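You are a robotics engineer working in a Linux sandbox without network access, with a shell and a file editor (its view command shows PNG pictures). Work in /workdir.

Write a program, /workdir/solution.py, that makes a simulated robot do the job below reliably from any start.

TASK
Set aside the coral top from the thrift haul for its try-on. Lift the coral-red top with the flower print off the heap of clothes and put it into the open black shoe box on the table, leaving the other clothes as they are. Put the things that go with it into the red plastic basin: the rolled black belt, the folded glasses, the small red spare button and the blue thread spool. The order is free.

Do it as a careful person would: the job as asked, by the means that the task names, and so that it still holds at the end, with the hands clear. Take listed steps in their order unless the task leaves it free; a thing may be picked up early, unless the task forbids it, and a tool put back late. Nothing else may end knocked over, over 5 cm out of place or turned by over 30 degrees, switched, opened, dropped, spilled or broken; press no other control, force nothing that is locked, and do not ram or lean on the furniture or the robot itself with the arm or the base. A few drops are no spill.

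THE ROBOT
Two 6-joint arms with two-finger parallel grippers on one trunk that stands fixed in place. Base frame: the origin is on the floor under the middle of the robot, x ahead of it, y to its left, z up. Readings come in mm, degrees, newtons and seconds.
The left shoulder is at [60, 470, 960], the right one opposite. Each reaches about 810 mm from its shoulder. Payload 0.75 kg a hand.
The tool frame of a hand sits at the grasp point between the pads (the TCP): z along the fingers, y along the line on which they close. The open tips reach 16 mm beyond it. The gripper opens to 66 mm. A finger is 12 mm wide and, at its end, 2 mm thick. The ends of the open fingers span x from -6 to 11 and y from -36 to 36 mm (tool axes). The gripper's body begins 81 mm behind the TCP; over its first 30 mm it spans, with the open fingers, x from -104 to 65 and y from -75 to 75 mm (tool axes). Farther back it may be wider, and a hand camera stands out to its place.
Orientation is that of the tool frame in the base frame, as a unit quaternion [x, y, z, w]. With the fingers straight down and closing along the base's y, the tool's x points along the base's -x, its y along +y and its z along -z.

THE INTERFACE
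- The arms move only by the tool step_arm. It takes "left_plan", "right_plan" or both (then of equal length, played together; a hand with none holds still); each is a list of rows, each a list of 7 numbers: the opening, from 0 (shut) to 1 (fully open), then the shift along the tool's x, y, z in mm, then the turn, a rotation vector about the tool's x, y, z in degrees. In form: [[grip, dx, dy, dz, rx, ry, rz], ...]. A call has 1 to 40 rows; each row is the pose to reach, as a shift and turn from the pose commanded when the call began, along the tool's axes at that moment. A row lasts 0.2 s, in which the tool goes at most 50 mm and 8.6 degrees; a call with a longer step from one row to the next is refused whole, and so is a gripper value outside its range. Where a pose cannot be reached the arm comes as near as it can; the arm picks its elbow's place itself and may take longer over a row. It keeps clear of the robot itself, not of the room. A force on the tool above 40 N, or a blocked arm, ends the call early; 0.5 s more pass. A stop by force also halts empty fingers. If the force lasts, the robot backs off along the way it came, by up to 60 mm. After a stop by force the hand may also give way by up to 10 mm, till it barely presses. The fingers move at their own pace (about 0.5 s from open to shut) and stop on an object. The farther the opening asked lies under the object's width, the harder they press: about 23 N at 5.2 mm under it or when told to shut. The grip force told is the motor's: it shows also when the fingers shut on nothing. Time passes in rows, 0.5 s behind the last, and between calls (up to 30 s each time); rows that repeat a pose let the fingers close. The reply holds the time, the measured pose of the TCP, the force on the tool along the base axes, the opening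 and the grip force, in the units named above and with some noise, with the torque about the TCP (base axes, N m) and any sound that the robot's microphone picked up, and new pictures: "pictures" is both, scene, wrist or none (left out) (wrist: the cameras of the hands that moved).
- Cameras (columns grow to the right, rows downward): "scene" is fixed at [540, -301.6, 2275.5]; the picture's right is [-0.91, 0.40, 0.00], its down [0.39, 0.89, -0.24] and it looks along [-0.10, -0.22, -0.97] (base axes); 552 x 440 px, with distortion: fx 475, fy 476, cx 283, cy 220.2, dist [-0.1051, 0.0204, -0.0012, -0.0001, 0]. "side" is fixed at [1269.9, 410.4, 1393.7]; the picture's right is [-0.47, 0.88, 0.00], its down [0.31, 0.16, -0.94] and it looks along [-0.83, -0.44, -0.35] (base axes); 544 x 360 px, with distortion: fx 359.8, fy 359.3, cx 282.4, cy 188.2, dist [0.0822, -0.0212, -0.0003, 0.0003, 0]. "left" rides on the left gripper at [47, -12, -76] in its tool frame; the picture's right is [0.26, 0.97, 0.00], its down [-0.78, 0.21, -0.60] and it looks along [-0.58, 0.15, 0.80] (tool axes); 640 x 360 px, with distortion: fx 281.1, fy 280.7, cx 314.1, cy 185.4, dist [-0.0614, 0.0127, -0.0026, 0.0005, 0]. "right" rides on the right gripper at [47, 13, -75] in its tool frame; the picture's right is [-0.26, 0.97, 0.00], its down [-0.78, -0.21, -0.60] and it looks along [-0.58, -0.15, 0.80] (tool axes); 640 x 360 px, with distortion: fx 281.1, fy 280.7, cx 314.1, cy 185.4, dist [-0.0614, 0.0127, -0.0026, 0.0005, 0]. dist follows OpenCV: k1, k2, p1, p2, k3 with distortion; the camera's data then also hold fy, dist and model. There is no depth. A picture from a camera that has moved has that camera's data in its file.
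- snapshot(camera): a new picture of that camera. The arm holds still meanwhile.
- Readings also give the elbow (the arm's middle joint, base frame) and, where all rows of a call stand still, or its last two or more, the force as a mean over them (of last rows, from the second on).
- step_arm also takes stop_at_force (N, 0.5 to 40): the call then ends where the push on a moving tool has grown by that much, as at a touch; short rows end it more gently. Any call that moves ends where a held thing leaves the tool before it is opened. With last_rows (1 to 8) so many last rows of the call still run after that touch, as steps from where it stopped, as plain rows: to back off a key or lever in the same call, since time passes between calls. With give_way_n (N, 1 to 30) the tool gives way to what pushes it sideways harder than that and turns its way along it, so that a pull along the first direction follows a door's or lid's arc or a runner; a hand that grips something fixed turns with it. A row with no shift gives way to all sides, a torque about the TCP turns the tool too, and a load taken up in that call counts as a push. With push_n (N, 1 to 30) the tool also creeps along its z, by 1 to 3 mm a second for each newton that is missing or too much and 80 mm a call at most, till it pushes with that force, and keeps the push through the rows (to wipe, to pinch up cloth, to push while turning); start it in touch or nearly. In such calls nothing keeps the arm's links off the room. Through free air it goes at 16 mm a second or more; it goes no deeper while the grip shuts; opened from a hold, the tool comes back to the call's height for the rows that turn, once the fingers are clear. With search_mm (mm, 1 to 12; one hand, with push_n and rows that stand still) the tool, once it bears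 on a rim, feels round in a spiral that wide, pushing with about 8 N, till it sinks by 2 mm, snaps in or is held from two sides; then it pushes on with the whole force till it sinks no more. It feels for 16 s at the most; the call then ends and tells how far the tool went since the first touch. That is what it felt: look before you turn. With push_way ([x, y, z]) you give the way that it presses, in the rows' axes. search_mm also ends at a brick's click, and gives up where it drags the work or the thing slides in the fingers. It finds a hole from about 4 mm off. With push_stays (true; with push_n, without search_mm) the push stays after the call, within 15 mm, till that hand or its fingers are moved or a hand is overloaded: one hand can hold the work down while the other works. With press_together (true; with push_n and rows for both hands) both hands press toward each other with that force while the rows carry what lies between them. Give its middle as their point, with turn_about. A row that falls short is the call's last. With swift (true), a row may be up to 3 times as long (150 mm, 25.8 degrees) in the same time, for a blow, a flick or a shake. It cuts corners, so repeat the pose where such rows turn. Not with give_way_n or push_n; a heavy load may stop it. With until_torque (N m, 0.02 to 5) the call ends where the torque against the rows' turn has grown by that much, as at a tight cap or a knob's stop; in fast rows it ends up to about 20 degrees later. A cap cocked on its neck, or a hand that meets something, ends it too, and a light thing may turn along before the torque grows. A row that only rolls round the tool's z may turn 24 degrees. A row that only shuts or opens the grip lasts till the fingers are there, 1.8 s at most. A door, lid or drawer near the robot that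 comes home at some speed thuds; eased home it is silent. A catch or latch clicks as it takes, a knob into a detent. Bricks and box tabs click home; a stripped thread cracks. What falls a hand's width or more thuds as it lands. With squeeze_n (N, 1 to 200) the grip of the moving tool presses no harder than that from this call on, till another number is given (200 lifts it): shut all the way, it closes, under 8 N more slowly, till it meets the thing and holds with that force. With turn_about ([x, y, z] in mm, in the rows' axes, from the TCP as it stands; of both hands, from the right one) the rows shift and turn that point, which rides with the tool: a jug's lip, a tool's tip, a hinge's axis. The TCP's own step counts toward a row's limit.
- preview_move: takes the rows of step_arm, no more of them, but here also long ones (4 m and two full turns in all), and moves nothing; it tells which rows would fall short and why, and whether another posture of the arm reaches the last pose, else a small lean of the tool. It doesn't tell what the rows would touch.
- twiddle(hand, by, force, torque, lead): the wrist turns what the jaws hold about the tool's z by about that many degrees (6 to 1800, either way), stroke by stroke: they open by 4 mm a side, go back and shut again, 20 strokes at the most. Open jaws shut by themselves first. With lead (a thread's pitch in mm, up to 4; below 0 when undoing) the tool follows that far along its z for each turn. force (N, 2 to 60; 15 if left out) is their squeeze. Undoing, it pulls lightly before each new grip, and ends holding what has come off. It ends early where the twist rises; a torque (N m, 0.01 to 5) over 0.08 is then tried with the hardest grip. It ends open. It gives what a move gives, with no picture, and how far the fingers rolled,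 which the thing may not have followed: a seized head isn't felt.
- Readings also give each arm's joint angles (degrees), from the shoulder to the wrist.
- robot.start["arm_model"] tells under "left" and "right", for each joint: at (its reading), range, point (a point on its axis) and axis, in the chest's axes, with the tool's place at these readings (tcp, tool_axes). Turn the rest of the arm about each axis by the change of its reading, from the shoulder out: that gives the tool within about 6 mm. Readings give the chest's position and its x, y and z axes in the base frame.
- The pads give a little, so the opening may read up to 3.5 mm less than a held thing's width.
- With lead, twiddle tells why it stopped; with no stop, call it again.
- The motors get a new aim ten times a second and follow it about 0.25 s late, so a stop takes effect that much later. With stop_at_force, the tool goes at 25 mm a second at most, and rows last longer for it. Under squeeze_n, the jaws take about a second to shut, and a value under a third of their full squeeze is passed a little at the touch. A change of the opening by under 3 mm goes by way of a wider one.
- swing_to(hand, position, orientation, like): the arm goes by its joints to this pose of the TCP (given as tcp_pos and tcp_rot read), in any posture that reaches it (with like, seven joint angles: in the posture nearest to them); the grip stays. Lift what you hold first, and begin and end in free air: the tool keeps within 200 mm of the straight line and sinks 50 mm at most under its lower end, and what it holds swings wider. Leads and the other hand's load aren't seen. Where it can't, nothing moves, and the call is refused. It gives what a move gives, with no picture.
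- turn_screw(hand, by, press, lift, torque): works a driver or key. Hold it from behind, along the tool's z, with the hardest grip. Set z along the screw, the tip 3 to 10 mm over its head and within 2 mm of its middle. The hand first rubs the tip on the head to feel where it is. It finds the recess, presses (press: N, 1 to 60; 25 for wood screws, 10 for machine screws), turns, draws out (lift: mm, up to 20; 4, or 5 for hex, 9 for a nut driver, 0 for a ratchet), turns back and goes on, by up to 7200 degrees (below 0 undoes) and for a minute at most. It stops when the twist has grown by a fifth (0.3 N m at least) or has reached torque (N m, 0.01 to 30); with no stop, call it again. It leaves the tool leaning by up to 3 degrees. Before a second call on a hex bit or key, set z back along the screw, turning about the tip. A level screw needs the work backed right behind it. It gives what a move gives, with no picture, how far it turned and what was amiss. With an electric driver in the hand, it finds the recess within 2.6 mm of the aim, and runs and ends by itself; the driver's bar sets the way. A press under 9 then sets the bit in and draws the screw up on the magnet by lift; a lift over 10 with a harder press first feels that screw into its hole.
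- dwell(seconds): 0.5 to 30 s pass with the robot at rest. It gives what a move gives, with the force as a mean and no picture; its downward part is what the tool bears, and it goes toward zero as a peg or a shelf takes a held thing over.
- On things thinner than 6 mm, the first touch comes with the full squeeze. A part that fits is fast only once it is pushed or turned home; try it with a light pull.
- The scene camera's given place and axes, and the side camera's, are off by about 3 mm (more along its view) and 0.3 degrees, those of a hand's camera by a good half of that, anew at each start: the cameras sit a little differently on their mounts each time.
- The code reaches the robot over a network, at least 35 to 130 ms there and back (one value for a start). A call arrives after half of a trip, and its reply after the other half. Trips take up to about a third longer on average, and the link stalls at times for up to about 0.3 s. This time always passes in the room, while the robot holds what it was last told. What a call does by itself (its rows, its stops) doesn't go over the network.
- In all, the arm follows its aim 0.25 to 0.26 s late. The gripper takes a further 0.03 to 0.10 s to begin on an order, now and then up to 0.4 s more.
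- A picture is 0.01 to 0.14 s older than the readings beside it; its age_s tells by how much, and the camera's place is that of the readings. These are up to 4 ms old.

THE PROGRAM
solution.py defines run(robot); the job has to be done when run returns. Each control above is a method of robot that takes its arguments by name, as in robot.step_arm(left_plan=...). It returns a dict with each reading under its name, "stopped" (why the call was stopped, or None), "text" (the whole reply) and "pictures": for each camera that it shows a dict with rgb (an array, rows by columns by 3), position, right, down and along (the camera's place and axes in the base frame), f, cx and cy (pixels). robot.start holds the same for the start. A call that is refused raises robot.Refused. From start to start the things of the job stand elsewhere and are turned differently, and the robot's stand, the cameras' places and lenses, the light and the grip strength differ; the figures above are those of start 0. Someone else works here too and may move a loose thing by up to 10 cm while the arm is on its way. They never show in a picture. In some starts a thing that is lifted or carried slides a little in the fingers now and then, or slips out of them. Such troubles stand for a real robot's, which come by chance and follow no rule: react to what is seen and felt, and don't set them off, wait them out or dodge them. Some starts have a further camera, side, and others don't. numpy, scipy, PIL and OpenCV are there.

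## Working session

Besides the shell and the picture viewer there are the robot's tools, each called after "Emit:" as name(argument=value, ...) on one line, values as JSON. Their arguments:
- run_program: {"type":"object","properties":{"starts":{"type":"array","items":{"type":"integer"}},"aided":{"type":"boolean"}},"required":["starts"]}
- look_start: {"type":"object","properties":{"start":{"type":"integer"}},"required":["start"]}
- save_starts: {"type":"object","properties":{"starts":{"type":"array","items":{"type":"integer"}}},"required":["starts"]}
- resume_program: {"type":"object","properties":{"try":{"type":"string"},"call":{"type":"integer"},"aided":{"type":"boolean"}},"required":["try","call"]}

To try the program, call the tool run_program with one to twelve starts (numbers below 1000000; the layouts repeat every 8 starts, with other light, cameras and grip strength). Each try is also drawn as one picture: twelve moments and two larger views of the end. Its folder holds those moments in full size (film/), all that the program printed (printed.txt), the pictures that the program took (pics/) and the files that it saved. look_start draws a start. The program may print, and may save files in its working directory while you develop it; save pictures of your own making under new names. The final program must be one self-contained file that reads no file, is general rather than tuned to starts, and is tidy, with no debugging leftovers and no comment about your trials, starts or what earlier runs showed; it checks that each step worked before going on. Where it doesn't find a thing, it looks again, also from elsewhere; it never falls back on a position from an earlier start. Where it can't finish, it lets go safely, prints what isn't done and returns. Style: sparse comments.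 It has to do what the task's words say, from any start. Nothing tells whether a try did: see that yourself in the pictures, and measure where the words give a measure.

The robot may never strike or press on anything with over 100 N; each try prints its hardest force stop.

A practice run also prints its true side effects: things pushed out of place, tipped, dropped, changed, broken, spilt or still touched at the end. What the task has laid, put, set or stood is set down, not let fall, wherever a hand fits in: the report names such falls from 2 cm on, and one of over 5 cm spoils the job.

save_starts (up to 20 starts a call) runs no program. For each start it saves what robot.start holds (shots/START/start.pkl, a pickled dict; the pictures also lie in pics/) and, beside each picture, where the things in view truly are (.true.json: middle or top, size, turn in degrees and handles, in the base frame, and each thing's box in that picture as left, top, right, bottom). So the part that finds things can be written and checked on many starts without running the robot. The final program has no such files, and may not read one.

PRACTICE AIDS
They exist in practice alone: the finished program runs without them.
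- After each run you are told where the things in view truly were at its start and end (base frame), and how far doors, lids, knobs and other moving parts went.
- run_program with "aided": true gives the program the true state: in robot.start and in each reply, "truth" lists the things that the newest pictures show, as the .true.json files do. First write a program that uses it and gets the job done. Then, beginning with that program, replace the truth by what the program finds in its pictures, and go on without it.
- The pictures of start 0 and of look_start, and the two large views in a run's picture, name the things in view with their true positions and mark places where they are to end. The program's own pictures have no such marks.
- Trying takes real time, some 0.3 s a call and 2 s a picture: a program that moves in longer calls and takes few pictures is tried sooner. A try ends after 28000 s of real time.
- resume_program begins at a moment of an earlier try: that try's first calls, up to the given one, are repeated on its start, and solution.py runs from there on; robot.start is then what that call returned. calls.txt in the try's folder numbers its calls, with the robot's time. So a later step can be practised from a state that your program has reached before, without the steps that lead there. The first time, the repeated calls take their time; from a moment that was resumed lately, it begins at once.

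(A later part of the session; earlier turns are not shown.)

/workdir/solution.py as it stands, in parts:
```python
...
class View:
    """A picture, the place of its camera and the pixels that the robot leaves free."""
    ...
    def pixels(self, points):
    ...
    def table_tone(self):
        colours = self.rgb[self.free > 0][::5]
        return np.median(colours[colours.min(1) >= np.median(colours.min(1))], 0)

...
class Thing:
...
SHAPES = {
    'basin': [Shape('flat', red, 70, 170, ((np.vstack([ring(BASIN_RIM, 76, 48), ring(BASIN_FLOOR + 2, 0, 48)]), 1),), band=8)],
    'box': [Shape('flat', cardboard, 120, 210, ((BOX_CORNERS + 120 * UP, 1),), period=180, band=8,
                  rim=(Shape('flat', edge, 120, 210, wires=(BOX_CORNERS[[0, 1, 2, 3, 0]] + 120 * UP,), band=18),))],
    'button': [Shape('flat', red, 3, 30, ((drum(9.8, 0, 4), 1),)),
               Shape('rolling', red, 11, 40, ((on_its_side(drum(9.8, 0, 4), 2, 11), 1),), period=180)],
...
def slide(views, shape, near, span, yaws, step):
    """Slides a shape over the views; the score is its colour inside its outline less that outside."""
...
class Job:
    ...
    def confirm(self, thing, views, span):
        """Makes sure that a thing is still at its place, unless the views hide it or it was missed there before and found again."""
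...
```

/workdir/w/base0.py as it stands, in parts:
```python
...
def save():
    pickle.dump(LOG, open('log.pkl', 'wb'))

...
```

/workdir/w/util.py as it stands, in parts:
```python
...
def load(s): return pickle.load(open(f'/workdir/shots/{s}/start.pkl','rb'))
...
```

Emit:
run_program(starts=[90], aided=true)

```text
start 90: the program ran to its end; ended at 261 s after 128 calls; force stops 0; side effects: none; picture: runs/034_start90/film.png
truly, at the start (base frame, mm): rolled belt middle [403.0, 705.0, 779.0], turned -155.0 degrees; red plastic basin middle [580.0, 430.0, 798.0], turned -90.0 degrees; folded glasses middle [350.0, 510.0, 781.0], turned 0.0 degrees; button middle [543.0, 608.0, 762.0], turned -79.0 degrees; thread spool middle [592.0, 606.0, 781.0], turned -99.0 degrees; coral print fleece top middle [444.0, -182.0, 850.0], its own corners (two of the hem, then the upper outer ends) [[542.0, -47.0, 842.0], [558.0, -58.0, 830.0], [541.0, -116.0, 851.0], [527.0, -108.0, 853.0]], the middle of its top edge [530.0, -262.0, 816.0], 33% lying open; shoe box middle [391.0, 282.0, 820.0], turned -91.0 degrees; white sleeveless blouse middle [416.0, -229.0, 778.0], its own corners (two of the hem, then the upper outer ends) [[595.0, -40.0, 761.0], [236.0, -81.0, 719.0], [263.0, -94.0, 784.0], [546.0, -69.0, 771.0]], the middle of its top edge [403.0, -106.0, 789.0], 56% lying open; navy vest top middle [406.0, -210.0, 772.0], its own corners (two of the hem, then the upper outer ends) [[224.0, -287.0, 684.0], [543.0, -380.0, 709.0], [507.0, -379.0, 762.0], [233.0, -281.0, 746.0]], the middle of its top edge [372.0, -312.0, 770.0], 58% lying open; taupe knitted tank middle [464.0, -177.0, 804.0], its own corners (two of the hem, then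 the upper outer ends) [[353.0, -308.0, 780.0], [361.0, -319.0, 794.0], [410.0, -288.0, 804.0], [398.0, -277.0, 807.0]], the middle of its top edge [540.0, -259.0, 823.0], 34% lying open; denim shorts middle [434.0, -155.0, 822.0], its own corners (two of the hem, then the upper outer ends) [[289.0, -280.0, 790.0], [284.0, -276.0, 791.0], [382.0, -24.0, 805.0], [384.0, -24.0, 799.0]], the middle of its top edge [546.0, -30.0, 801.0], 51% lying open; yellow halter top middle [336.0, -124.0, 792.0], its own corners [[229.0, -93.0, 631.0], [225.0, -134.0, 631.0], [487.0, -264.0, 821.0], [507.0, -21.0, 844.0]], 99% lying open
truly, at the end (base frame, mm): rolled belt middle [565.0, 416.0, 783.0], turned 138.0 degrees; red plastic basin middle [580.0, 430.0, 798.0], turned -90.0 degrees; folded glasses middle [580.0, 417.0, 821.0], turned 0.0 degrees; button middle [603.0, 460.0, 766.0], turned -27.0 degrees; thread spool middle [571.0, 473.0, 785.0], turned -179.0 degrees; coral print fleece top middle [391.0, 300.0, 806.0], its own corners (two of the hem, then the upper outer ends) [[417.0, 418.0, 811.0], [418.0, 428.0, 766.0], [387.0, 388.0, 773.0], [323.0, 325.0, 797.0]], the middle of its top edge [414.0, 265.0, 770.0], 23% lying open; shoe box middle [392.0, 285.0, 821.0], turned -91.0 degrees; white sleeveless blouse middle [417.0, -230.0, 778.0], its own corners (two of the hem, then the upper outer ends) [[595.0, -39.0, 761.0], [235.0, -81.0, 719.0], [265.0, -95.0, 785.0], [546.0, -69.0, 771.0]], the middle of its top edge [405.0, -107.0, 789.0], 56% lying open; navy vest top middle [406.0, -210.0, 772.0], its own corners (two of the hem, then the upper outer ends) [[225.0, -286.0, 683.0], [543.0, -379.0, 708.0], [507.0, -380.0, 762.0], [233.0, -280.0, 745.0]],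 the middle of its top edge [372.0, -312.0, 769.0], 58% lying open; taupe knitted tank middle [467.0, -179.0, 805.0], its own corners (two of the hem, then the upper outer ends) [[355.0, -309.0, 780.0], [363.0, -320.0, 794.0], [412.0, -290.0, 805.0], [401.0, -279.0, 808.0]], the middle of its top edge [539.0, -261.0, 826.0], 35% lying open; denim shorts middle [435.0, -157.0, 824.0], its own corners (two of the hem, then the upper outer ends) [[291.0, -280.0, 789.0], [286.0, -277.0, 791.0], [382.0, -27.0, 807.0], [383.0, -27.0, 802.0]], the middle of its top edge [545.0, -31.0, 802.0], 50% lying open; yellow halter top middle [336.0, -126.0, 794.0], its own corners [[229.0, -93.0, 633.0], [225.0, -136.0, 634.0], [489.0, -265.0, 824.0], [504.0, -22.0, 846.0]], 97% lying open
Done.
```

```bash
cd /workdir && python3 - <<'E'
import json, numpy as np
from PIL import Image
import solution as S
pic=json.load(open('runs/033_start90/pics/087_left.json')); pic['rgb']=np.array(Image.open('runs/033_start90/pics/087_left.png').convert('RGB'))
v=S.View(pic); v.tone=v.table_tone()
job=S.Job.__new__(S.Job); job.missed=[]
def ask(name,place):
    try: job.confirm(S.Thing(S.SHAPES[name][0],np.array([*place,760.]),0,0.6,2),[v],24); return 'passes'
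    except S.Trouble as t: return t
print('first          ',ask('spool',(592,606)))
print('same place     ',ask('spool',(594,604)))
print('other place    ',ask('spool',(592,640)))
print('other thing    ',ask('button',(592,606)))
E
rm -rf src_v13; cp -r src src_v13; cp solution.py solution_v13.py; ls runs | sed 's/.*start//' | sort -n | uniq | awk '$1>=96 && $1<200' | tr '\n' ' '
```

```text
first           passes
same place      passes
other place     passes
other thing     passes
104 112 120 128 
```

```bash
cd /workdir && cat runs/033_start90/pics/087_left.json; echo; python3 - <<'E'
import json, numpy as np
from PIL import Image
import solution as S
pic=json.load(open('runs/033_start90/pics/087_left.json')); pic['rgb']=np.array(Image.open('runs/033_start90/pics/087_left.png').convert('RGB'))
v=S.View(pic); v.tone=v.table_tone()
print(v.eye, v.pixels(np.array([[592,606,803.]])))
for place in ((592,606),(592,640)):
    t=S.slide([v],S.SHAPES['spool'][0],np.array([*place,760.]),24,[0],1.0); print(t.place,t.score,t.seen)
E
```

```text
{"position": [645.9, 585.3, 935.1], "right": [0.9805, -0.1807, 0.078], "down": [-0.1946, -0.8318, 0.5199], "along": [-0.029, -0.5249, -0.8507], "f": 281.1, "cx": 314.1, "cy": 185.4, "fy": 280.7, "dist": [-0.0614, 0.0127, -0.0026, 0.0005, 0], "model": "radial", "age_s": 0.025}
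[645.9 585.3 935.1] [[139.82514997 -11.62811875]]
[587.00324602 616.18715534 760.        ] 0.0 0.12987047
[587.25784355 619.12236553 760.        ] 0.0 0.1466293
```

```bash
cd /workdir && python3 - <<'E'
import json, numpy as np
from PIL import Image
import solution as S
pic=json.load(open('runs/033_start90/pics/087_left.json')); pic['rgb']=np.array(Image.open('runs/033_start90/pics/087_left.png').convert('RGB'))
v=S.View(pic); v.tone=v.table_tone()
d=np.array([(299-314.1)/281,(108-185.4)/281,1])@v.axes; P=(v.eye+d*(803-v.eye[2])/d[2])[:2]; print('spool at',P)
t=S.slide([v],S.SHAPES['spool'][0],np.array([*P,760.]),24,[0],1.0); print('score',t.score,'seen',t.seen)
job=S.Job.__new__(S.Job); job.missed=[]
def ask(name,place):
    try: job.confirm(S.Thing(S.SHAPES[name][0],np.array([*place,760.]),0,0.6,2),[v],24); return 'passes'
    except S.Trouble as t: return t
print('first          ',ask('spool',P))
print('same place     ',ask('spool',P+[2,-2]))
print('other place    ',ask('spool',P+[35,0]))
print('other thing    ',ask('button',P))
E
```

```text
spool at [642.18259689 547.43740357]
score 0.1480976 seen 1.0
first           it has moved
same place      passes
other place     it has moved
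other thing     it has moved
```

Emit:
run_program(starts=[96,97,98,99,100,101,102,103,105,106])

```text
start 96: the program ran to its end; ended at 323 s after 156 calls; force stops 0; side effects: none; picture: runs/035_start96/film.png
truly, at the start (base frame, mm): rolled belt middle [618.0, -369.0, 779.0], turned -38.0 degrees; red plastic basin middle [573.0, -743.0, 798.0], turned -135.0 degrees; folded glasses middle [542.0, -523.0, 781.0], turned -128.0 degrees; button middle [659.0, -653.0, 762.0], turned 99.0 degrees; thread spool middle [674.0, -583.0, 781.0], turned -72.0 degrees; coral print fleece top middle [44.0, -1079.0, 850.0], its own corners (two of the hem, then the upper outer ends) [[209.0, -1053.0, 842.0], [213.0, -1072.0, 830.0], [159.0, -1101.0, 851.0], [155.0, -1085.0, 853.0]], the middle of its top edge [48.0, -1196.0, 816.0], 33% lying open; shoe box middle [334.0, -714.0, 820.0], turned -136.0 degrees
truly, at the end (base frame, mm): rolled belt middle [590.0, -743.0, 785.0], turned -87.0 degrees; red plastic basin middle [573.0, -743.0, 798.0], turned -135.0 degrees; folded glasses middle [576.0, -737.0, 823.0], turned 111.0 degrees; button middle [609.0, -740.0, 766.0], turned 38.0 degrees; thread spool middle [543.0, -779.0, 785.0], turned 178.0 degrees; coral print fleece top middle [305.0, -732.0, 803.0], its own corners (two of the hem, then the upper outer ends) [[452.0, -713.0, 767.0], [412.0, -717.0, 769.0], [371.0, -713.0, 773.0], [358.0, -695.0, 779.0]], the middle of its top edge [261.0, -777.0, 770.0], 25% lying open; shoe box middle [337.0, -712.0, 820.0], turned -136.0 degrees
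belt: it has moved
Done.

start 97: the program ran to its end; ended at 274 s after 130 calls; force stops 0; side effects: none; picture: runs/035_start97/film.png
truly, at the start (base frame, mm): rolled belt middle [451.0, 739.0, 779.0], turned 119.0 degrees; red plastic basin middle [630.0, 480.0, 798.0], turned -90.0 degrees; folded glasses middle [400.0, 560.0, 781.0], turned 0.0 degrees; button middle [433.0, 640.0, 762.0], turned 0.0 degrees; thread spool middle [685.0, 719.0, 781.0], turned -166.0 degrees; coral print fleece top middle [494.0, -132.0, 850.0], its own corners (two of the hem, then the upper outer ends) [[592.0, 3.0, 842.0], [608.0, -8.0, 830.0], [591.0, -66.0, 851.0], [577.0, -58.0, 853.0]], the middle of its top edge [580.0, -212.0, 816.0], 33% lying open; shoe box middle [441.0, 332.0, 820.0], turned -91.0 degrees; white sleeveless blouse middle [466.0, -179.0, 778.0], its own corners (two of the hem, then the upper outer ends) [[645.0, 10.0, 761.0], [286.0, -31.0, 719.0], [313.0, -44.0, 784.0], [596.0, -19.0, 771.0]], the middle of its top edge [453.0, -56.0, 789.0], 56% lying open; navy vest top middle [456.0, -160.0, 772.0], its own corners (two of the hem, then the upper outer ends) [[274.0, -237.0, 684.0], [593.0, -330.0, 709.0], [557.0, -329.0, 762.0], [283.0, -231.0, 746.0]], the middle of its top edge [422.0, -262.0, 770.0], 58% lying open; taupe knitted tank middle [514.0, -127.0, 804.0], its own corners (two of the hem, then the upper outer ends) [[403.0, -258.0, 780.0], [411.0, -269.0, 794.0], [460.0, -238.0, 804.0], [448.0, -227.0, 807.0]], the middle of its top edge [590.0, -209.0, 823.0], 34% lying open; denim shorts middle [484.0, -105.0, 822.0], its own corners (two of the hem, then the upper outer ends) [[339.0, -230.0, 790.0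], [334.0, -226.0, 791.0], [432.0, 26.0, 805.0], [434.0, 26.0, 799.0]], the middle of its top edge [596.0, 20.0, 801.0], 51% lying open; yellow halter top middle [386.0, -74.0, 792.0], its own corners [[279.0, -43.0, 631.0], [275.0, -84.0, 631.0], [537.0, -214.0, 821.0], [557.0, 29.0, 844.0]], 99% lying open
truly, at the end (base frame, mm): rolled belt middle [644.0, 463.0, 785.0], turned 30.0 degrees; red plastic basin middle [631.0, 479.0, 798.0], turned -90.0 degrees; folded glasses middle [623.0, 476.0, 825.0], turned 10.0 degrees; button middle [653.0, 444.0, 766.0], turned 79.0 degrees; thread spool middle [642.0, 520.0, 785.0], turned -88.0 degrees; coral print fleece top middle [451.0, 362.0, 804.0], its own corners (two of the hem, then the upper outer ends) [[525.0, 483.0, 852.0], [480.0, 482.0, 767.0], [441.0, 461.0, 786.0], [391.0, 407.0, 805.0]], the middle of its top edge [448.0, 325.0, 769.0], 23% lying open; shoe box middle [442.0, 334.0, 820.0], turned -91.0 degrees; white sleeveless blouse middle [466.0, -180.0, 778.0], its own corners (two of the hem, then the upper outer ends) [[645.0, 10.0, 761.0], [286.0, -32.0, 719.0], [311.0, -45.0, 784.0], [596.0, -20.0, 771.0]], the middle of its top edge [453.0, -57.0, 789.0], 56% lying open; navy vest top middle [456.0, -160.0, 772.0], its own corners (two of the hem, then the upper outer ends) [[274.0, -236.0, 683.0], [593.0, -329.0, 708.0], [557.0, -330.0, 762.0], [283.0, -231.0, 746.0]], the middle of its top edge [422.0, -262.0, 770.0], 58% lying open; taupe knitted tank middle [515.0, -129.0, 806.0], its own corners (two of the hem, then the upper outer ends) [[403.0, -260.0, 780.0], [411.0, -271.0, 794.0], [460.0, -240.0, 805.0], [449.0, -229.0, 808.0]], the middle of its top edge [588.0, -212.0, 826.0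], 33% lying open; denim shorts middle [483.0, -107.0, 824.0], its own corners (two of the hem, then the upper outer ends) [[338.0, -231.0, 790.0], [333.0, -227.0, 791.0], [432.0, 24.0, 807.0], [433.0, 24.0, 802.0]], the middle of its top edge [595.0, 18.0, 803.0], 51% lying open; yellow halter top middle [381.0, -74.0, 792.0], its own corners [[280.0, -42.0, 630.0], [275.0, -84.0, 630.0], [536.0, -199.0, 826.0], [544.0, 31.0, 848.0]], 93% lying open
Done.

start 98: the program ran to its end; ended at 274 s after 140 calls; force stops 0; side effects: none; picture: runs/035_start98/film.png
truly, at the start (base frame, mm): rolled belt middle [403.0, 705.0, 779.0], turned -155.0 degrees; red plastic basin middle [580.0, 430.0, 798.0], turned -90.0 degrees; folded glasses middle [350.0, 510.0, 781.0], turned 0.0 degrees; button middle [543.0, 608.0, 762.0], turned -79.0 degrees; thread spool middle [592.0, 606.0, 781.0], turned -99.0 degrees; coral print fleece top middle [444.0, -182.0, 850.0], its own corners (two of the hem, then the upper outer ends) [[542.0, -47.0, 842.0], [558.0, -58.0, 830.0], [541.0, -116.0, 851.0], [527.0, -108.0, 853.0]], the middle of its top edge [530.0, -262.0, 816.0], 33% lying open; shoe box middle [391.0, 282.0, 820.0], turned -91.0 degrees; white sleeveless blouse middle [416.0, -229.0, 778.0], its own corners (two of the hem, then the upper outer ends) [[595.0, -40.0, 761.0], [236.0, -81.0, 719.0], [263.0, -94.0, 784.0], [546.0, -69.0, 771.0]], the middle of its top edge [403.0, -106.0, 789.0], 56% lying open; navy vest top middle [406.0, -210.0, 772.0], its own corners (two of the hem, then the upper outer ends) [[224.0, -287.0, 684.0], [543.0, -380.0, 709.0], [507.0, -379.0, 762.0], [233.0, -281.0, 746.0]], the middle of its top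 edge [372.0, -312.0, 770.0], 58% lying open; taupe knitted tank middle [464.0, -177.0, 804.0], its own corners (two of the hem, then the upper outer ends) [[353.0, -308.0, 780.0], [361.0, -319.0, 794.0], [410.0, -288.0, 804.0], [398.0, -277.0, 807.0]], the middle of its top edge [540.0, -259.0, 823.0], 34% lying open; denim shorts middle [434.0, -155.0, 822.0], its own corners (two of the hem, then the upper outer ends) [[289.0, -280.0, 790.0], [284.0, -276.0, 791.0], [382.0, -24.0, 805.0], [384.0, -24.0, 799.0]], the middle of its top edge [546.0, -30.0, 801.0], 51% lying open; yellow halter top middle [336.0, -124.0, 792.0], its own corners [[229.0, -93.0, 631.0], [225.0, -134.0, 631.0], [487.0, -264.0, 821.0], [507.0, -21.0, 844.0]], 99% lying open
truly, at the end (base frame, mm): rolled belt middle [567.0, 443.0, 784.0], turned -149.0 degrees; red plastic basin middle [580.0, 430.0, 798.0], turned -90.0 degrees; folded glasses middle [578.0, 430.0, 823.0], turned 1.0 degrees; button middle [602.0, 462.0, 766.0], turned -39.0 degrees; thread spool middle [579.0, 388.0, 785.0], turned 161.0 degrees; coral print fleece top middle [386.0, 306.0, 802.0], its own corners (two of the hem, then the upper outer ends) [[412.0, 433.0, 774.0], [434.0, 415.0, 766.0], [407.0, 408.0, 782.0], [357.0, 342.0, 779.0]], the middle of its top edge [384.0, 275.0, 769.0], 23% lying open; shoe box middle [391.0, 284.0, 820.0], turned -91.0 degrees; white sleeveless blouse middle [416.0, -230.0, 778.0], its own corners (two of the hem, then the upper outer ends) [[595.0, -40.0, 761.0], [236.0, -82.0, 719.0], [262.0, -95.0, 784.0], [546.0, -70.0, 771.0]], the middle of its top edge [403.0, -106.0, 789.0], 56% lying open; navy vest top middle [406.0, -210.0, 772.0], its own corners (two of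 the hem, then the upper outer ends) [[224.0, -286.0, 683.0], [543.0, -379.0, 708.0], [507.0, -380.0, 762.0], [233.0, -280.0, 746.0]], the middle of its top edge [372.0, -312.0, 770.0], 58% lying open; taupe knitted tank middle [465.0, -179.0, 806.0], its own corners (two of the hem, then the upper outer ends) [[353.0, -309.0, 780.0], [361.0, -321.0, 794.0], [411.0, -289.0, 805.0], [399.0, -279.0, 808.0]], the middle of its top edge [538.0, -261.0, 826.0], 33% lying open; denim shorts middle [434.0, -157.0, 824.0], its own corners (two of the hem, then the upper outer ends) [[289.0, -280.0, 790.0], [284.0, -277.0, 791.0], [382.0, -26.0, 807.0], [383.0, -26.0, 801.0]], the middle of its top edge [545.0, -31.0, 802.0], 51% lying open; yellow halter top middle [334.0, -126.0, 793.0], its own corners [[230.0, -92.0, 631.0], [225.0, -135.0, 631.0], [486.0, -263.0, 824.0], [501.0, -21.0, 847.0]], 97% lying open
Done.

start 99: the program ran to its end; ended at 253 s after 133 calls; force stops 0; side effects: none; picture: runs/035_start99/film.png
truly, at the start (base frame, mm): rolled belt middle [418.0, 770.0, 779.0], turned 33.0 degrees; red plastic basin middle [672.0, 644.0, 798.0], turned -45.0 degrees; folded glasses middle [378.0, 612.0, 781.0], turned -66.0 degrees; button middle [540.0, 591.0, 762.0], turned 20.0 degrees; thread spool middle [610.0, 820.0, 781.0], turned 63.0 degrees; coral print fleece top middle [1008.0, 114.0, 850.0], its own corners (two of the hem, then the upper outer ends) [[982.0, 280.0, 842.0], [1001.0, 283.0, 830.0], [1030.0, 230.0, 851.0], [1015.0, 226.0, 853.0]], the middle of its top edge [1125.0, 119.0, 816.0], 33% lying open; shoe box middle [643.0, 405.0, 820.0], turned -46.0 degrees
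truly, at the end (base frame, mm): rolled belt middle [681.0, 657.0, 784.0], turned -35.0 degrees; red plastic basin middle [672.0, 644.0, 798.0], turned -45.0 degrees; folded glasses middle [671.0, 638.0, 822.0], turned 58.0 degrees; button middle [669.0, 681.0, 766.0], turned -50.0 degrees; thread spool middle [695.0, 604.0, 785.0], turned -8.0 degrees; coral print fleece top middle [1008.0, 114.0, 850.0], its own corners (two of the hem, then the upper outer ends) [[982.0, 280.0, 842.0], [1001.0, 283.0, 830.0], [1030.0, 230.0, 851.0], [1015.0, 226.0, 853.0]], the middle of its top edge [1125.0, 119.0, 816.0], 33% lying open; shoe box middle [643.0, 407.0, 822.0], turned -46.0 degrees
the top lies 56 mm beyond the reach of the arm
Not done: the top into the box.

start 100: the program ran to its end; ended at 274 s after 133 calls; force stops 0; side effects: none; picture: runs/035_start100/film.png
truly, at the start (base frame, mm): rolled belt middle [443.0, 727.0, 779.0], turned 94.0 degrees; red plastic basin middle [630.0, 480.0, 798.0], turned -90.0 degrees; folded glasses middle [400.0, 560.0, 781.0], turned 0.0 degrees; button middle [535.0, 629.0, 762.0], turned 142.0 degrees; thread spool middle [641.0, 704.0, 781.0], turned 20.0 degrees; coral print fleece top middle [494.0, -132.0, 850.0], its own corners (two of the hem, then the upper outer ends) [[592.0, 3.0, 842.0], [608.0, -8.0, 830.0], [591.0, -66.0, 851.0], [577.0, -58.0, 853.0]], the middle of its top edge [580.0, -212.0, 816.0], 33% lying open; shoe box middle [441.0, 332.0, 820.0], turned -91.0 degrees; white sleeveless blouse middle [466.0, -179.0, 778.0], its own corners (two of the hem, then the upper outer ends) [[645.0, 10.0, 761.0], [286.0, -31.0, 719.0], [313.0, -44.0, 784.0], [596.0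, -19.0, 771.0]], the middle of its top edge [453.0, -56.0, 789.0], 56% lying open; navy vest top middle [456.0, -160.0, 772.0], its own corners (two of the hem, then the upper outer ends) [[274.0, -237.0, 684.0], [593.0, -330.0, 709.0], [557.0, -329.0, 762.0], [283.0, -231.0, 746.0]], the middle of its top edge [422.0, -262.0, 770.0], 58% lying open; taupe knitted tank middle [514.0, -127.0, 804.0], its own corners (two of the hem, then the upper outer ends) [[403.0, -258.0, 780.0], [411.0, -269.0, 794.0], [460.0, -238.0, 804.0], [448.0, -227.0, 807.0]], the middle of its top edge [590.0, -209.0, 823.0], 34% lying open; denim shorts middle [484.0, -105.0, 822.0], its own corners (two of the hem, then the upper outer ends) [[339.0, -230.0, 790.0], [334.0, -226.0, 791.0], [432.0, 26.0, 805.0], [434.0, 26.0, 799.0]], the middle of its top edge [596.0, 20.0, 801.0], 51% lying open; yellow halter top middle [386.0, -74.0, 792.0], its own corners [[279.0, -43.0, 631.0], [275.0, -84.0, 631.0], [537.0, -214.0, 821.0], [557.0, 29.0, 844.0]], 99% lying open
truly, at the end (base frame, mm): rolled belt middle [643.0, 462.0, 785.0], turned 29.0 degrees; red plastic basin middle [630.0, 479.0, 798.0], turned -90.0 degrees; folded glasses middle [628.0, 471.0, 823.0], turned 9.0 degrees; button middle [654.0, 445.0, 766.0], turned 82.0 degrees; thread spool middle [638.0, 520.0, 785.0], turned 72.0 degrees; coral print fleece top middle [442.0, 367.0, 806.0], its own corners (two of the hem, then the upper outer ends) [[480.0, 483.0, 800.0], [439.0, 480.0, 766.0], [427.0, 473.0, 785.0], [393.0, 415.0, 810.0]], the middle of its top edge [435.0, 353.0, 768.0], 22% lying open; shoe box middle [442.0, 334.0, 821.0], turned -91.0 degrees; white sleeveless blouse middle [466.0, -180.0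, 778.0], its own corners (two of the hem, then the upper outer ends) [[645.0, 10.0, 761.0], [286.0, -31.0, 719.0], [312.0, -44.0, 784.0], [596.0, -19.0, 771.0]], the middle of its top edge [453.0, -56.0, 790.0], 56% lying open; navy vest top middle [456.0, -160.0, 772.0], its own corners (two of the hem, then the upper outer ends) [[274.0, -236.0, 683.0], [593.0, -329.0, 708.0], [557.0, -329.0, 762.0], [283.0, -231.0, 746.0]], the middle of its top edge [422.0, -262.0, 770.0], 58% lying open; taupe knitted tank middle [515.0, -128.0, 806.0], its own corners (two of the hem, then the upper outer ends) [[403.0, -259.0, 780.0], [411.0, -270.0, 794.0], [461.0, -239.0, 805.0], [449.0, -228.0, 808.0]], the middle of its top edge [588.0, -211.0, 826.0], 33% lying open; denim shorts middle [484.0, -106.0, 824.0], its own corners (two of the hem, then the upper outer ends) [[339.0, -230.0, 790.0], [334.0, -226.0, 791.0], [432.0, 25.0, 807.0], [433.0, 24.0, 801.0]], the middle of its top edge [595.0, 19.0, 802.0], 51% lying open; yellow halter top middle [384.0, -74.0, 793.0], its own corners [[280.0, -43.0, 631.0], [275.0, -84.0, 631.0], [537.0, -209.0, 824.0], [552.0, 28.0, 848.0]], 97% lying open
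Done.

start 101: the program ran to its end; ended at 314 s after 157 calls; force stops 0; side effects: none; picture: runs/035_start101/film.png
truly, at the start (base frame, mm): rolled belt middle [670.0, -415.0, 779.0], turned -133.0 degrees; red plastic basin middle [573.0, -743.0, 798.0], turned -135.0 degrees; folded glasses middle [462.0, -460.0, 781.0], turned -148.0 degrees; button middle [523.0, -615.0, 762.0], turned -93.0 degrees; thread spool middle [640.0, -568.0, 781.0], turned 60.0 degrees; coral print fleece top middle [44.0, -1079.0, 850.0], its own corners (two of the hem, then the upper outer ends) [[209.0, -1053.0, 842.0], [213.0, -1072.0, 830.0], [159.0, -1101.0, 851.0], [155.0, -1085.0, 853.0]], the middle of its top edge [48.0, -1196.0, 816.0], 33% lying open; shoe box middle [334.0, -714.0, 820.0], turned -136.0 degrees
truly, at the end (base frame, mm): rolled belt middle [551.0, -746.0, 784.0], turned 113.0 degrees; red plastic basin middle [572.0, -742.0, 798.0], turned -135.0 degrees; folded glasses middle [571.0, -744.0, 823.0], turned 120.0 degrees; button middle [570.0, -781.0, 766.0], turned 157.0 degrees; thread spool middle [608.0, -714.0, 785.0], turned 111.0 degrees; coral print fleece top middle [316.0, -721.0, 800.0], its own corners (two of the hem, then the upper outer ends) [[471.0, -693.0, 767.0], [432.0, -686.0, 767.0], [388.0, -700.0, 773.0], [374.0, -679.0, 771.0]], the middle of its top edge [300.0, -765.0, 770.0], 24% lying open; shoe box middle [336.0, -713.0, 820.0], turned -136.0 degrees
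spool: it has moved
Done.

start 102: the program ran to its end; ended at 248 s after 126 calls; force stops 0; side effects: none; picture: runs/035_start102/film.png
truly, at the start (base frame, mm): rolled belt middle [498.0, 774.0, 779.0], turned -178.0 degrees; red plastic basin middle [630.0, 480.0, 798.0], turned -90.0 degrees; folded glasses middle [392.0, 561.0, 781.0], turned -2.0 degrees; button middle [584.0, 600.0, 762.0], turned 169.0 degrees; thread spool middle [594.0, 744.0, 781.0], turned 68.0 degrees; coral print fleece top middle [494.0, -132.0, 850.0], its own corners (two of the hem, then the upper outer ends) [[592.0, 3.0, 842.0], [608.0, -8.0, 830.0], [591.0, -66.0, 851.0], [577.0, -58.0, 853.0]], the middle of its top edge [580.0, -212.0, 816.0], 33% lying open; shoe box middle [441.0, 332.0, 820.0], turned -91.0 degrees; white sleeveless blouse middle [466.0, -179.0, 778.0], its own corners (two of the hem, then the upper outer ends) [[645.0, 10.0, 761.0], [286.0, -31.0, 719.0], [313.0, -44.0, 784.0], [596.0, -19.0, 771.0]], the middle of its top edge [453.0, -56.0, 789.0], 56% lying open; navy vest top middle [456.0, -160.0, 772.0], its own corners (two of the hem, then the upper outer ends) [[274.0, -237.0, 684.0], [593.0, -330.0, 709.0], [557.0, -329.0, 762.0], [283.0, -231.0, 746.0]], the middle of its top edge [422.0, -262.0, 770.0], 58% lying open; taupe knitted tank middle [514.0, -127.0, 804.0], its own corners (two of the hem, then the upper outer ends) [[403.0, -258.0, 780.0], [411.0, -269.0, 794.0], [460.0, -238.0, 804.0], [448.0, -227.0, 807.0]], the middle of its top edge [590.0, -209.0, 823.0], 34% lying open; denim shorts middle [484.0, -105.0, 822.0], its own corners (two of the hem, then the upper outer ends) [[339.0, -230.0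, 790.0], [334.0, -226.0, 791.0], [432.0, 26.0, 805.0], [434.0, 26.0, 799.0]], the middle of its top edge [596.0, 20.0, 801.0], 51% lying open; yellow halter top middle [386.0, -74.0, 792.0], its own corners [[279.0, -43.0, 631.0], [275.0, -84.0, 631.0], [537.0, -214.0, 821.0], [557.0, 29.0, 844.0]], 99% lying open
truly, at the end (base frame, mm): rolled belt middle [616.0, 464.0, 784.0], turned 138.0 degrees; red plastic basin middle [630.0, 479.0, 798.0], turned -90.0 degrees; folded glasses middle [630.0, 472.0, 823.0], turned 40.0 degrees; button middle [668.0, 478.0, 766.0], turned -151.0 degrees; thread spool middle [621.0, 520.0, 785.0], turned 148.0 degrees; coral print fleece top middle [432.0, 362.0, 804.0], its own corners (two of the hem, then the upper outer ends) [[418.0, 466.0, 800.0], [439.0, 487.0, 767.0], [442.0, 469.0, 783.0], [368.0, 414.0, 798.0]], the middle of its top edge [443.0, 353.0, 768.0], 22% lying open; shoe box middle [441.0, 337.0, 820.0], turned -91.0 degrees; white sleeveless blouse middle [466.0, -180.0, 778.0], its own corners (two of the hem, then the upper outer ends) [[645.0, 10.0, 761.0], [286.0, -31.0, 719.0], [312.0, -44.0, 784.0], [596.0, -19.0, 771.0]], the middle of its top edge [453.0, -56.0, 790.0], 56% lying open; navy vest top middle [456.0, -160.0, 772.0], its own corners (two of the hem, then the upper outer ends) [[274.0, -236.0, 684.0], [593.0, -329.0, 708.0], [557.0, -330.0, 762.0], [283.0, -231.0, 746.0]], the middle of its top edge [422.0, -262.0, 770.0], 58% lying open; taupe knitted tank middle [515.0, -128.0, 806.0], its own corners (two of the hem, then the upper outer ends) [[403.0, -259.0, 780.0], [411.0, -271.0, 794.0], [461.0, -239.0, 805.0], [449.0, -229.0, 808.0]], the middle of its top edge [588.0, -211.0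, 826.0], 33% lying open; denim shorts middle [484.0, -106.0, 824.0], its own corners (two of the hem, then the upper outer ends) [[339.0, -230.0, 790.0], [334.0, -227.0, 791.0], [432.0, 25.0, 807.0], [433.0, 24.0, 801.0]], the middle of its top edge [595.0, 19.0, 802.0], 51% lying open; yellow halter top middle [383.0, -74.0, 793.0], its own corners [[280.0, -42.0, 630.0], [275.0, -84.0, 631.0], [537.0, -208.0, 824.0], [550.0, 30.0, 849.0]], 97% lying open
Done.

start 103: the program ran to its end; ended at 313 s after 159 calls; force stops 0; side effects: none; picture: runs/035_start103/film.png
truly, at the start (base frame, mm): rolled belt middle [582.0, -432.0, 779.0], turned -24.0 degrees; red plastic basin middle [573.0, -743.0, 798.0], turned -135.0 degrees; folded glasses middle [460.0, -530.0, 781.0], turned 136.0 degrees; button middle [655.0, -637.0, 762.0], turned 33.0 degrees; thread spool middle [664.0, -520.0, 781.0], turned 166.0 degrees; coral print fleece top middle [44.0, -1079.0, 850.0], its own corners (two of the hem, then the upper outer ends) [[209.0, -1053.0, 842.0], [213.0, -1072.0, 830.0], [159.0, -1101.0, 851.0], [155.0, -1085.0, 853.0]], the middle of its top edge [48.0, -1196.0, 816.0], 33% lying open; shoe box middle [334.0, -714.0, 820.0], turned -136.0 degrees
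truly, at the end (base frame, mm): rolled belt middle [590.0, -742.0, 783.0], turned -75.0 degrees; red plastic basin middle [574.0, -742.0, 798.0], turned -135.0 degrees; folded glasses middle [578.0, -734.0, 821.0], turned 140.0 degrees; button middle [568.0, -781.0, 766.0], turned 68.0 degrees; thread spool middle [535.0, -768.0, 785.0], turned 36.0 degrees; coral print fleece top middle [331.0, -732.0, 798.0], its own corners (two of the hem, then the upper outer ends) [[457.0, -702.0, 771.0], [441.0, -694.0, 767.0], [393.0, -696.0, 769.0], [390.0, -689.0, 769.0]], the middle of its top edge [277.0, -780.0, 770.0], 24% lying open; shoe box middle [336.0, -714.0, 820.0], turned -136.0 degrees
Done.

start 105: the program ran to its end; ended at 267 s after 134 calls; force stops 0; side effects: none; picture: runs/035_start105/film.png
truly, at the start (base frame, mm): rolled belt middle [451.0, 739.0, 779.0], turned 119.0 degrees; red plastic basin middle [630.0, 480.0, 798.0], turned -90.0 degrees; folded glasses middle [400.0, 560.0, 781.0], turned 0.0 degrees; button middle [433.0, 640.0, 762.0], turned 0.0 degrees; thread spool middle [685.0, 719.0, 781.0], turned -166.0 degrees; coral print fleece top middle [494.0, -132.0, 850.0], its own corners (two of the hem, then the upper outer ends) [[592.0, 3.0, 842.0], [608.0, -8.0, 830.0], [591.0, -66.0, 851.0], [577.0, -58.0, 853.0]], the middle of its top edge [580.0, -212.0, 816.0], 33% lying open; shoe box middle [441.0, 332.0, 820.0], turned -91.0 degrees; white sleeveless blouse middle [466.0, -179.0, 778.0], its own corners (two of the hem, then the upper outer ends) [[645.0, 10.0, 761.0], [286.0, -31.0, 719.0], [313.0, -44.0, 784.0], [596.0, -19.0, 771.0]], the middle of its top edge [453.0, -56.0, 789.0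], 56% lying open; navy vest top middle [456.0, -160.0, 772.0], its own corners (two of the hem, then the upper outer ends) [[274.0, -237.0, 684.0], [593.0, -330.0, 709.0], [557.0, -329.0, 762.0], [283.0, -231.0, 746.0]], the middle of its top edge [422.0, -262.0, 770.0], 58% lying open; taupe knitted tank middle [514.0, -127.0, 804.0], its own corners (two of the hem, then the upper outer ends) [[403.0, -258.0, 780.0], [411.0, -269.0, 794.0], [460.0, -238.0, 804.0], [448.0, -227.0, 807.0]], the middle of its top edge [590.0, -209.0, 823.0], 34% lying open; denim shorts middle [484.0, -105.0, 822.0], its own corners (two of the hem, then the upper outer ends) [[339.0, -230.0, 790.0], [334.0, -226.0, 791.0], [432.0, 26.0, 805.0], [434.0, 26.0, 799.0]], the middle of its top edge [596.0, 20.0, 801.0], 51% lying open; yellow halter top middle [386.0, -74.0, 792.0], its own corners [[279.0, -43.0, 631.0], [275.0, -84.0, 631.0], [537.0, -214.0, 821.0], [557.0, 29.0, 844.0]], 99% lying open
truly, at the end (base frame, mm): rolled belt middle [640.0, 462.0, 785.0], turned 34.0 degrees; red plastic basin middle [627.0, 478.0, 798.0], turned -90.0 degrees; folded glasses middle [626.0, 465.0, 823.0], turned -2.0 degrees; button middle [664.0, 477.0, 766.0], turned -41.0 degrees; thread spool middle [628.0, 520.0, 785.0], turned -86.0 degrees; coral print fleece top middle [446.0, 352.0, 804.0], its own corners (two of the hem, then the upper outer ends) [[489.0, 473.0, 778.0], [471.0, 475.0, 770.0], [443.0, 456.0, 787.0], [405.0, 381.0, 781.0]], the middle of its top edge [449.0, 318.0, 769.0], 23% lying open; shoe box middle [440.0, 335.0, 821.0], turned -91.0 degrees; white sleeveless blouse middle [467.0, -180.0, 778.0], its own corners (two of the hem, then the upper outer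 ends) [[645.0, 11.0, 761.0], [286.0, -31.0, 719.0], [315.0, -45.0, 786.0], [596.0, -19.0, 771.0]], the middle of its top edge [455.0, -57.0, 789.0], 56% lying open; navy vest top middle [456.0, -160.0, 772.0], its own corners (two of the hem, then the upper outer ends) [[274.0, -236.0, 683.0], [593.0, -329.0, 708.0], [557.0, -330.0, 762.0], [283.0, -230.0, 745.0]], the middle of its top edge [422.0, -262.0, 769.0], 58% lying open; taupe knitted tank middle [517.0, -129.0, 805.0], its own corners (two of the hem, then the upper outer ends) [[407.0, -260.0, 780.0], [415.0, -272.0, 793.0], [464.0, -241.0, 804.0], [453.0, -230.0, 808.0]], the middle of its top edge [591.0, -211.0, 826.0], 35% lying open; denim shorts middle [486.0, -108.0, 824.0], its own corners (two of the hem, then the upper outer ends) [[342.0, -232.0, 789.0], [337.0, -228.0, 790.0], [432.0, 22.0, 807.0], [433.0, 22.0, 802.0]], the middle of its top edge [595.0, 19.0, 802.0], 50% lying open; yellow halter top middle [384.0, -75.0, 794.0], its own corners [[279.0, -43.0, 634.0], [275.0, -85.0, 635.0], [540.0, -203.0, 825.0], [546.0, 31.0, 850.0]], 94% lying open
Done.

start 106: the program ran to its end; ended at 260 s after 133 calls; force stops 0; side effects: none; picture: runs/035_start106/film.png
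truly, at the start (base frame, mm): rolled belt middle [403.0, 705.0, 779.0], turned -155.0 degrees; red plastic basin middle [580.0, 430.0, 798.0], turned -90.0 degrees; folded glasses middle [350.0, 510.0, 781.0], turned 0.0 degrees; button middle [543.0, 608.0, 762.0], turned -79.0 degrees; thread spool middle [592.0, 606.0, 781.0], turned -99.0 degrees; coral print fleece top middle [444.0, -182.0, 850.0], its own corners (two of the hem, then the upper outer ends) [[542.0, -47.0, 842.0], [558.0, -58.0, 830.0], [541.0, -116.0, 851.0], [527.0, -108.0, 853.0]], the middle of its top edge [530.0, -262.0, 816.0], 33% lying open; shoe box middle [391.0, 282.0, 820.0], turned -91.0 degrees; white sleeveless blouse middle [416.0, -229.0, 778.0], its own corners (two of the hem, then the upper outer ends) [[595.0, -40.0, 761.0], [236.0, -81.0, 719.0], [263.0, -94.0, 784.0], [546.0, -69.0, 771.0]], the middle of its top edge [403.0, -106.0, 789.0], 56% lying open; navy vest top middle [406.0, -210.0, 772.0], its own corners (two of the hem, then the upper outer ends) [[224.0, -287.0, 684.0], [543.0, -380.0, 709.0], [507.0, -379.0, 762.0], [233.0, -281.0, 746.0]], the middle of its top edge [372.0, -312.0, 770.0], 58% lying open; taupe knitted tank middle [464.0, -177.0, 804.0], its own corners (two of the hem, then the upper outer ends) [[353.0, -308.0, 780.0], [361.0, -319.0, 794.0], [410.0, -288.0, 804.0], [398.0, -277.0, 807.0]], the middle of its top edge [540.0, -259.0, 823.0], 34% lying open; denim shorts middle [434.0, -155.0, 822.0], its own corners (two of the hem, then the upper outer ends) [[289.0, -280.0, 790.0], [284.0, -276.0, 791.0], [382.0, -24.0, 805.0], [384.0, -24.0, 799.0]], the middle of its top edge [546.0, -30.0, 801.0], 51% lying open; yellow halter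 top middle [336.0, -124.0, 792.0], its own corners [[229.0, -93.0, 631.0], [225.0, -134.0, 631.0], [487.0, -264.0, 821.0], [507.0, -21.0, 844.0]], 99% lying open
truly, at the end (base frame, mm): rolled belt middle [564.0, 443.0, 783.0], turned -149.0 degrees; red plastic basin middle [580.0, 430.0, 798.0], turned -90.0 degrees; folded glasses middle [578.0, 430.0, 822.0], turned -10.0 degrees; button middle [612.0, 405.0, 766.0], turned -119.0 degrees; thread spool middle [572.0, 388.0, 785.0], turned -30.0 degrees; coral print fleece top middle [381.0, 299.0, 804.0], its own corners (two of the hem, then the upper outer ends) [[418.0, 435.0, 766.0], [434.0, 412.0, 767.0], [420.0, 393.0, 773.0], [303.0, 361.0, 783.0]], the middle of its top edge [403.0, 257.0, 770.0], 23% lying open; shoe box middle [392.0, 286.0, 821.0], turned -91.0 degrees; white sleeveless blouse middle [416.0, -230.0, 778.0], its own corners (two of the hem, then the upper outer ends) [[595.0, -40.0, 761.0], [236.0, -81.0, 719.0], [262.0, -94.0, 784.0], [546.0, -69.0, 771.0]], the middle of its top edge [403.0, -106.0, 790.0], 56% lying open; navy vest top middle [406.0, -210.0, 772.0], its own corners (two of the hem, then the upper outer ends) [[224.0, -286.0, 684.0], [543.0, -379.0, 708.0], [507.0, -379.0, 762.0], [233.0, -281.0, 746.0]], the middle of its top edge [372.0, -312.0, 770.0], 58% lying open; taupe knitted tank middle [465.0, -178.0, 806.0], its own corners (two of the hem, then the upper outer ends) [[353.0, -309.0, 780.0], [361.0, -320.0, 794.0], [410.0, -289.0, 805.0], [399.0, -278.0, 808.0]], the middle of its top edge [538.0, -261.0, 826.0], 33% lying open; denim shorts middle [434.0, -156.0, 824.0], its own corners (two of the hem, then the upper outer ends) [[289.0, -280.0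, 790.0], [284.0, -276.0, 791.0], [382.0, -25.0, 806.0], [383.0, -26.0, 801.0]], the middle of its top edge [545.0, -31.0, 802.0], 51% lying open; yellow halter top middle [335.0, -125.0, 793.0], its own corners [[230.0, -92.0, 631.0], [225.0, -134.0, 631.0], [486.0, -264.0, 824.0], [505.0, -23.0, 845.0]], 98% lying open
Done.
```

```bash
cd /workdir && python3 - <<'E'
from PIL import Image, ImageDraw
import glob
ims=[]
for s in (96,97,98,99,100,101,102,103,105,106):
    f=sorted(glob.glob(f'/workdir/runs/035_start{s}/film/*.png'))[-1]
    im=Image.open(f).convert('RGB').crop((60,0,580,400)).resize((455,350)); ImageDraw.Draw(im).text((5,5),str(s),fill='white'); ims.append(im)
M=Image.new('RGB',(1820,1050))
for i,im in enumerate(ims): M.paste(im,(455*(i%4),350*(i//4)))
M.save('/workdir/w/ends035.png')
E
cmp solution.py runs/035_start96/solution.py && echo same file; grep -n 'open(\|truth\|dbg\|peek' solution.py
```

```text
same file
1025:    def in_the_open(self, place):
1034:                      lambda place: self.in_the_open(place) and all(apart(place, p) > 60 for p in tried))
1072:            if fit.score < GOOD[name][0] or fit.seen < 0.5 or not self.in_the_open(fit.place):
1097:        return fit if fit.score > GOOD[name][0] and self.in_the_open(fit.place) else known
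```

View /workdir/w/ends035.png

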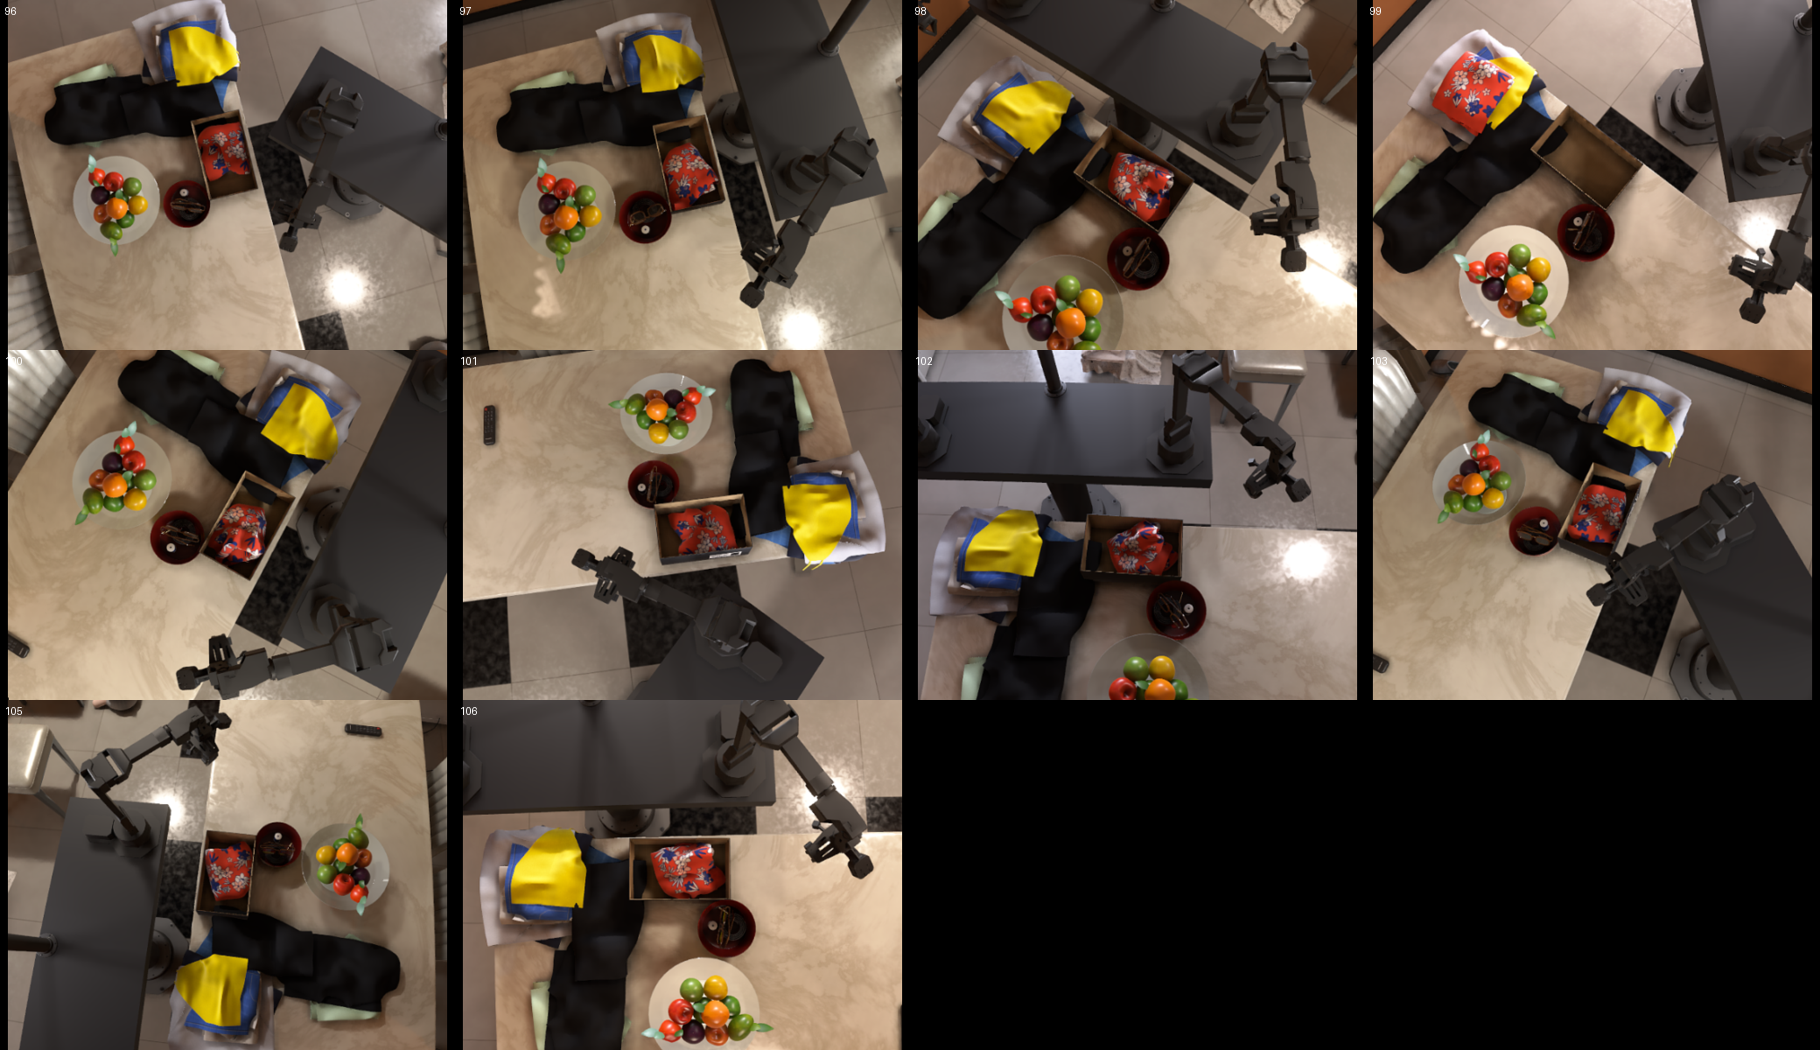

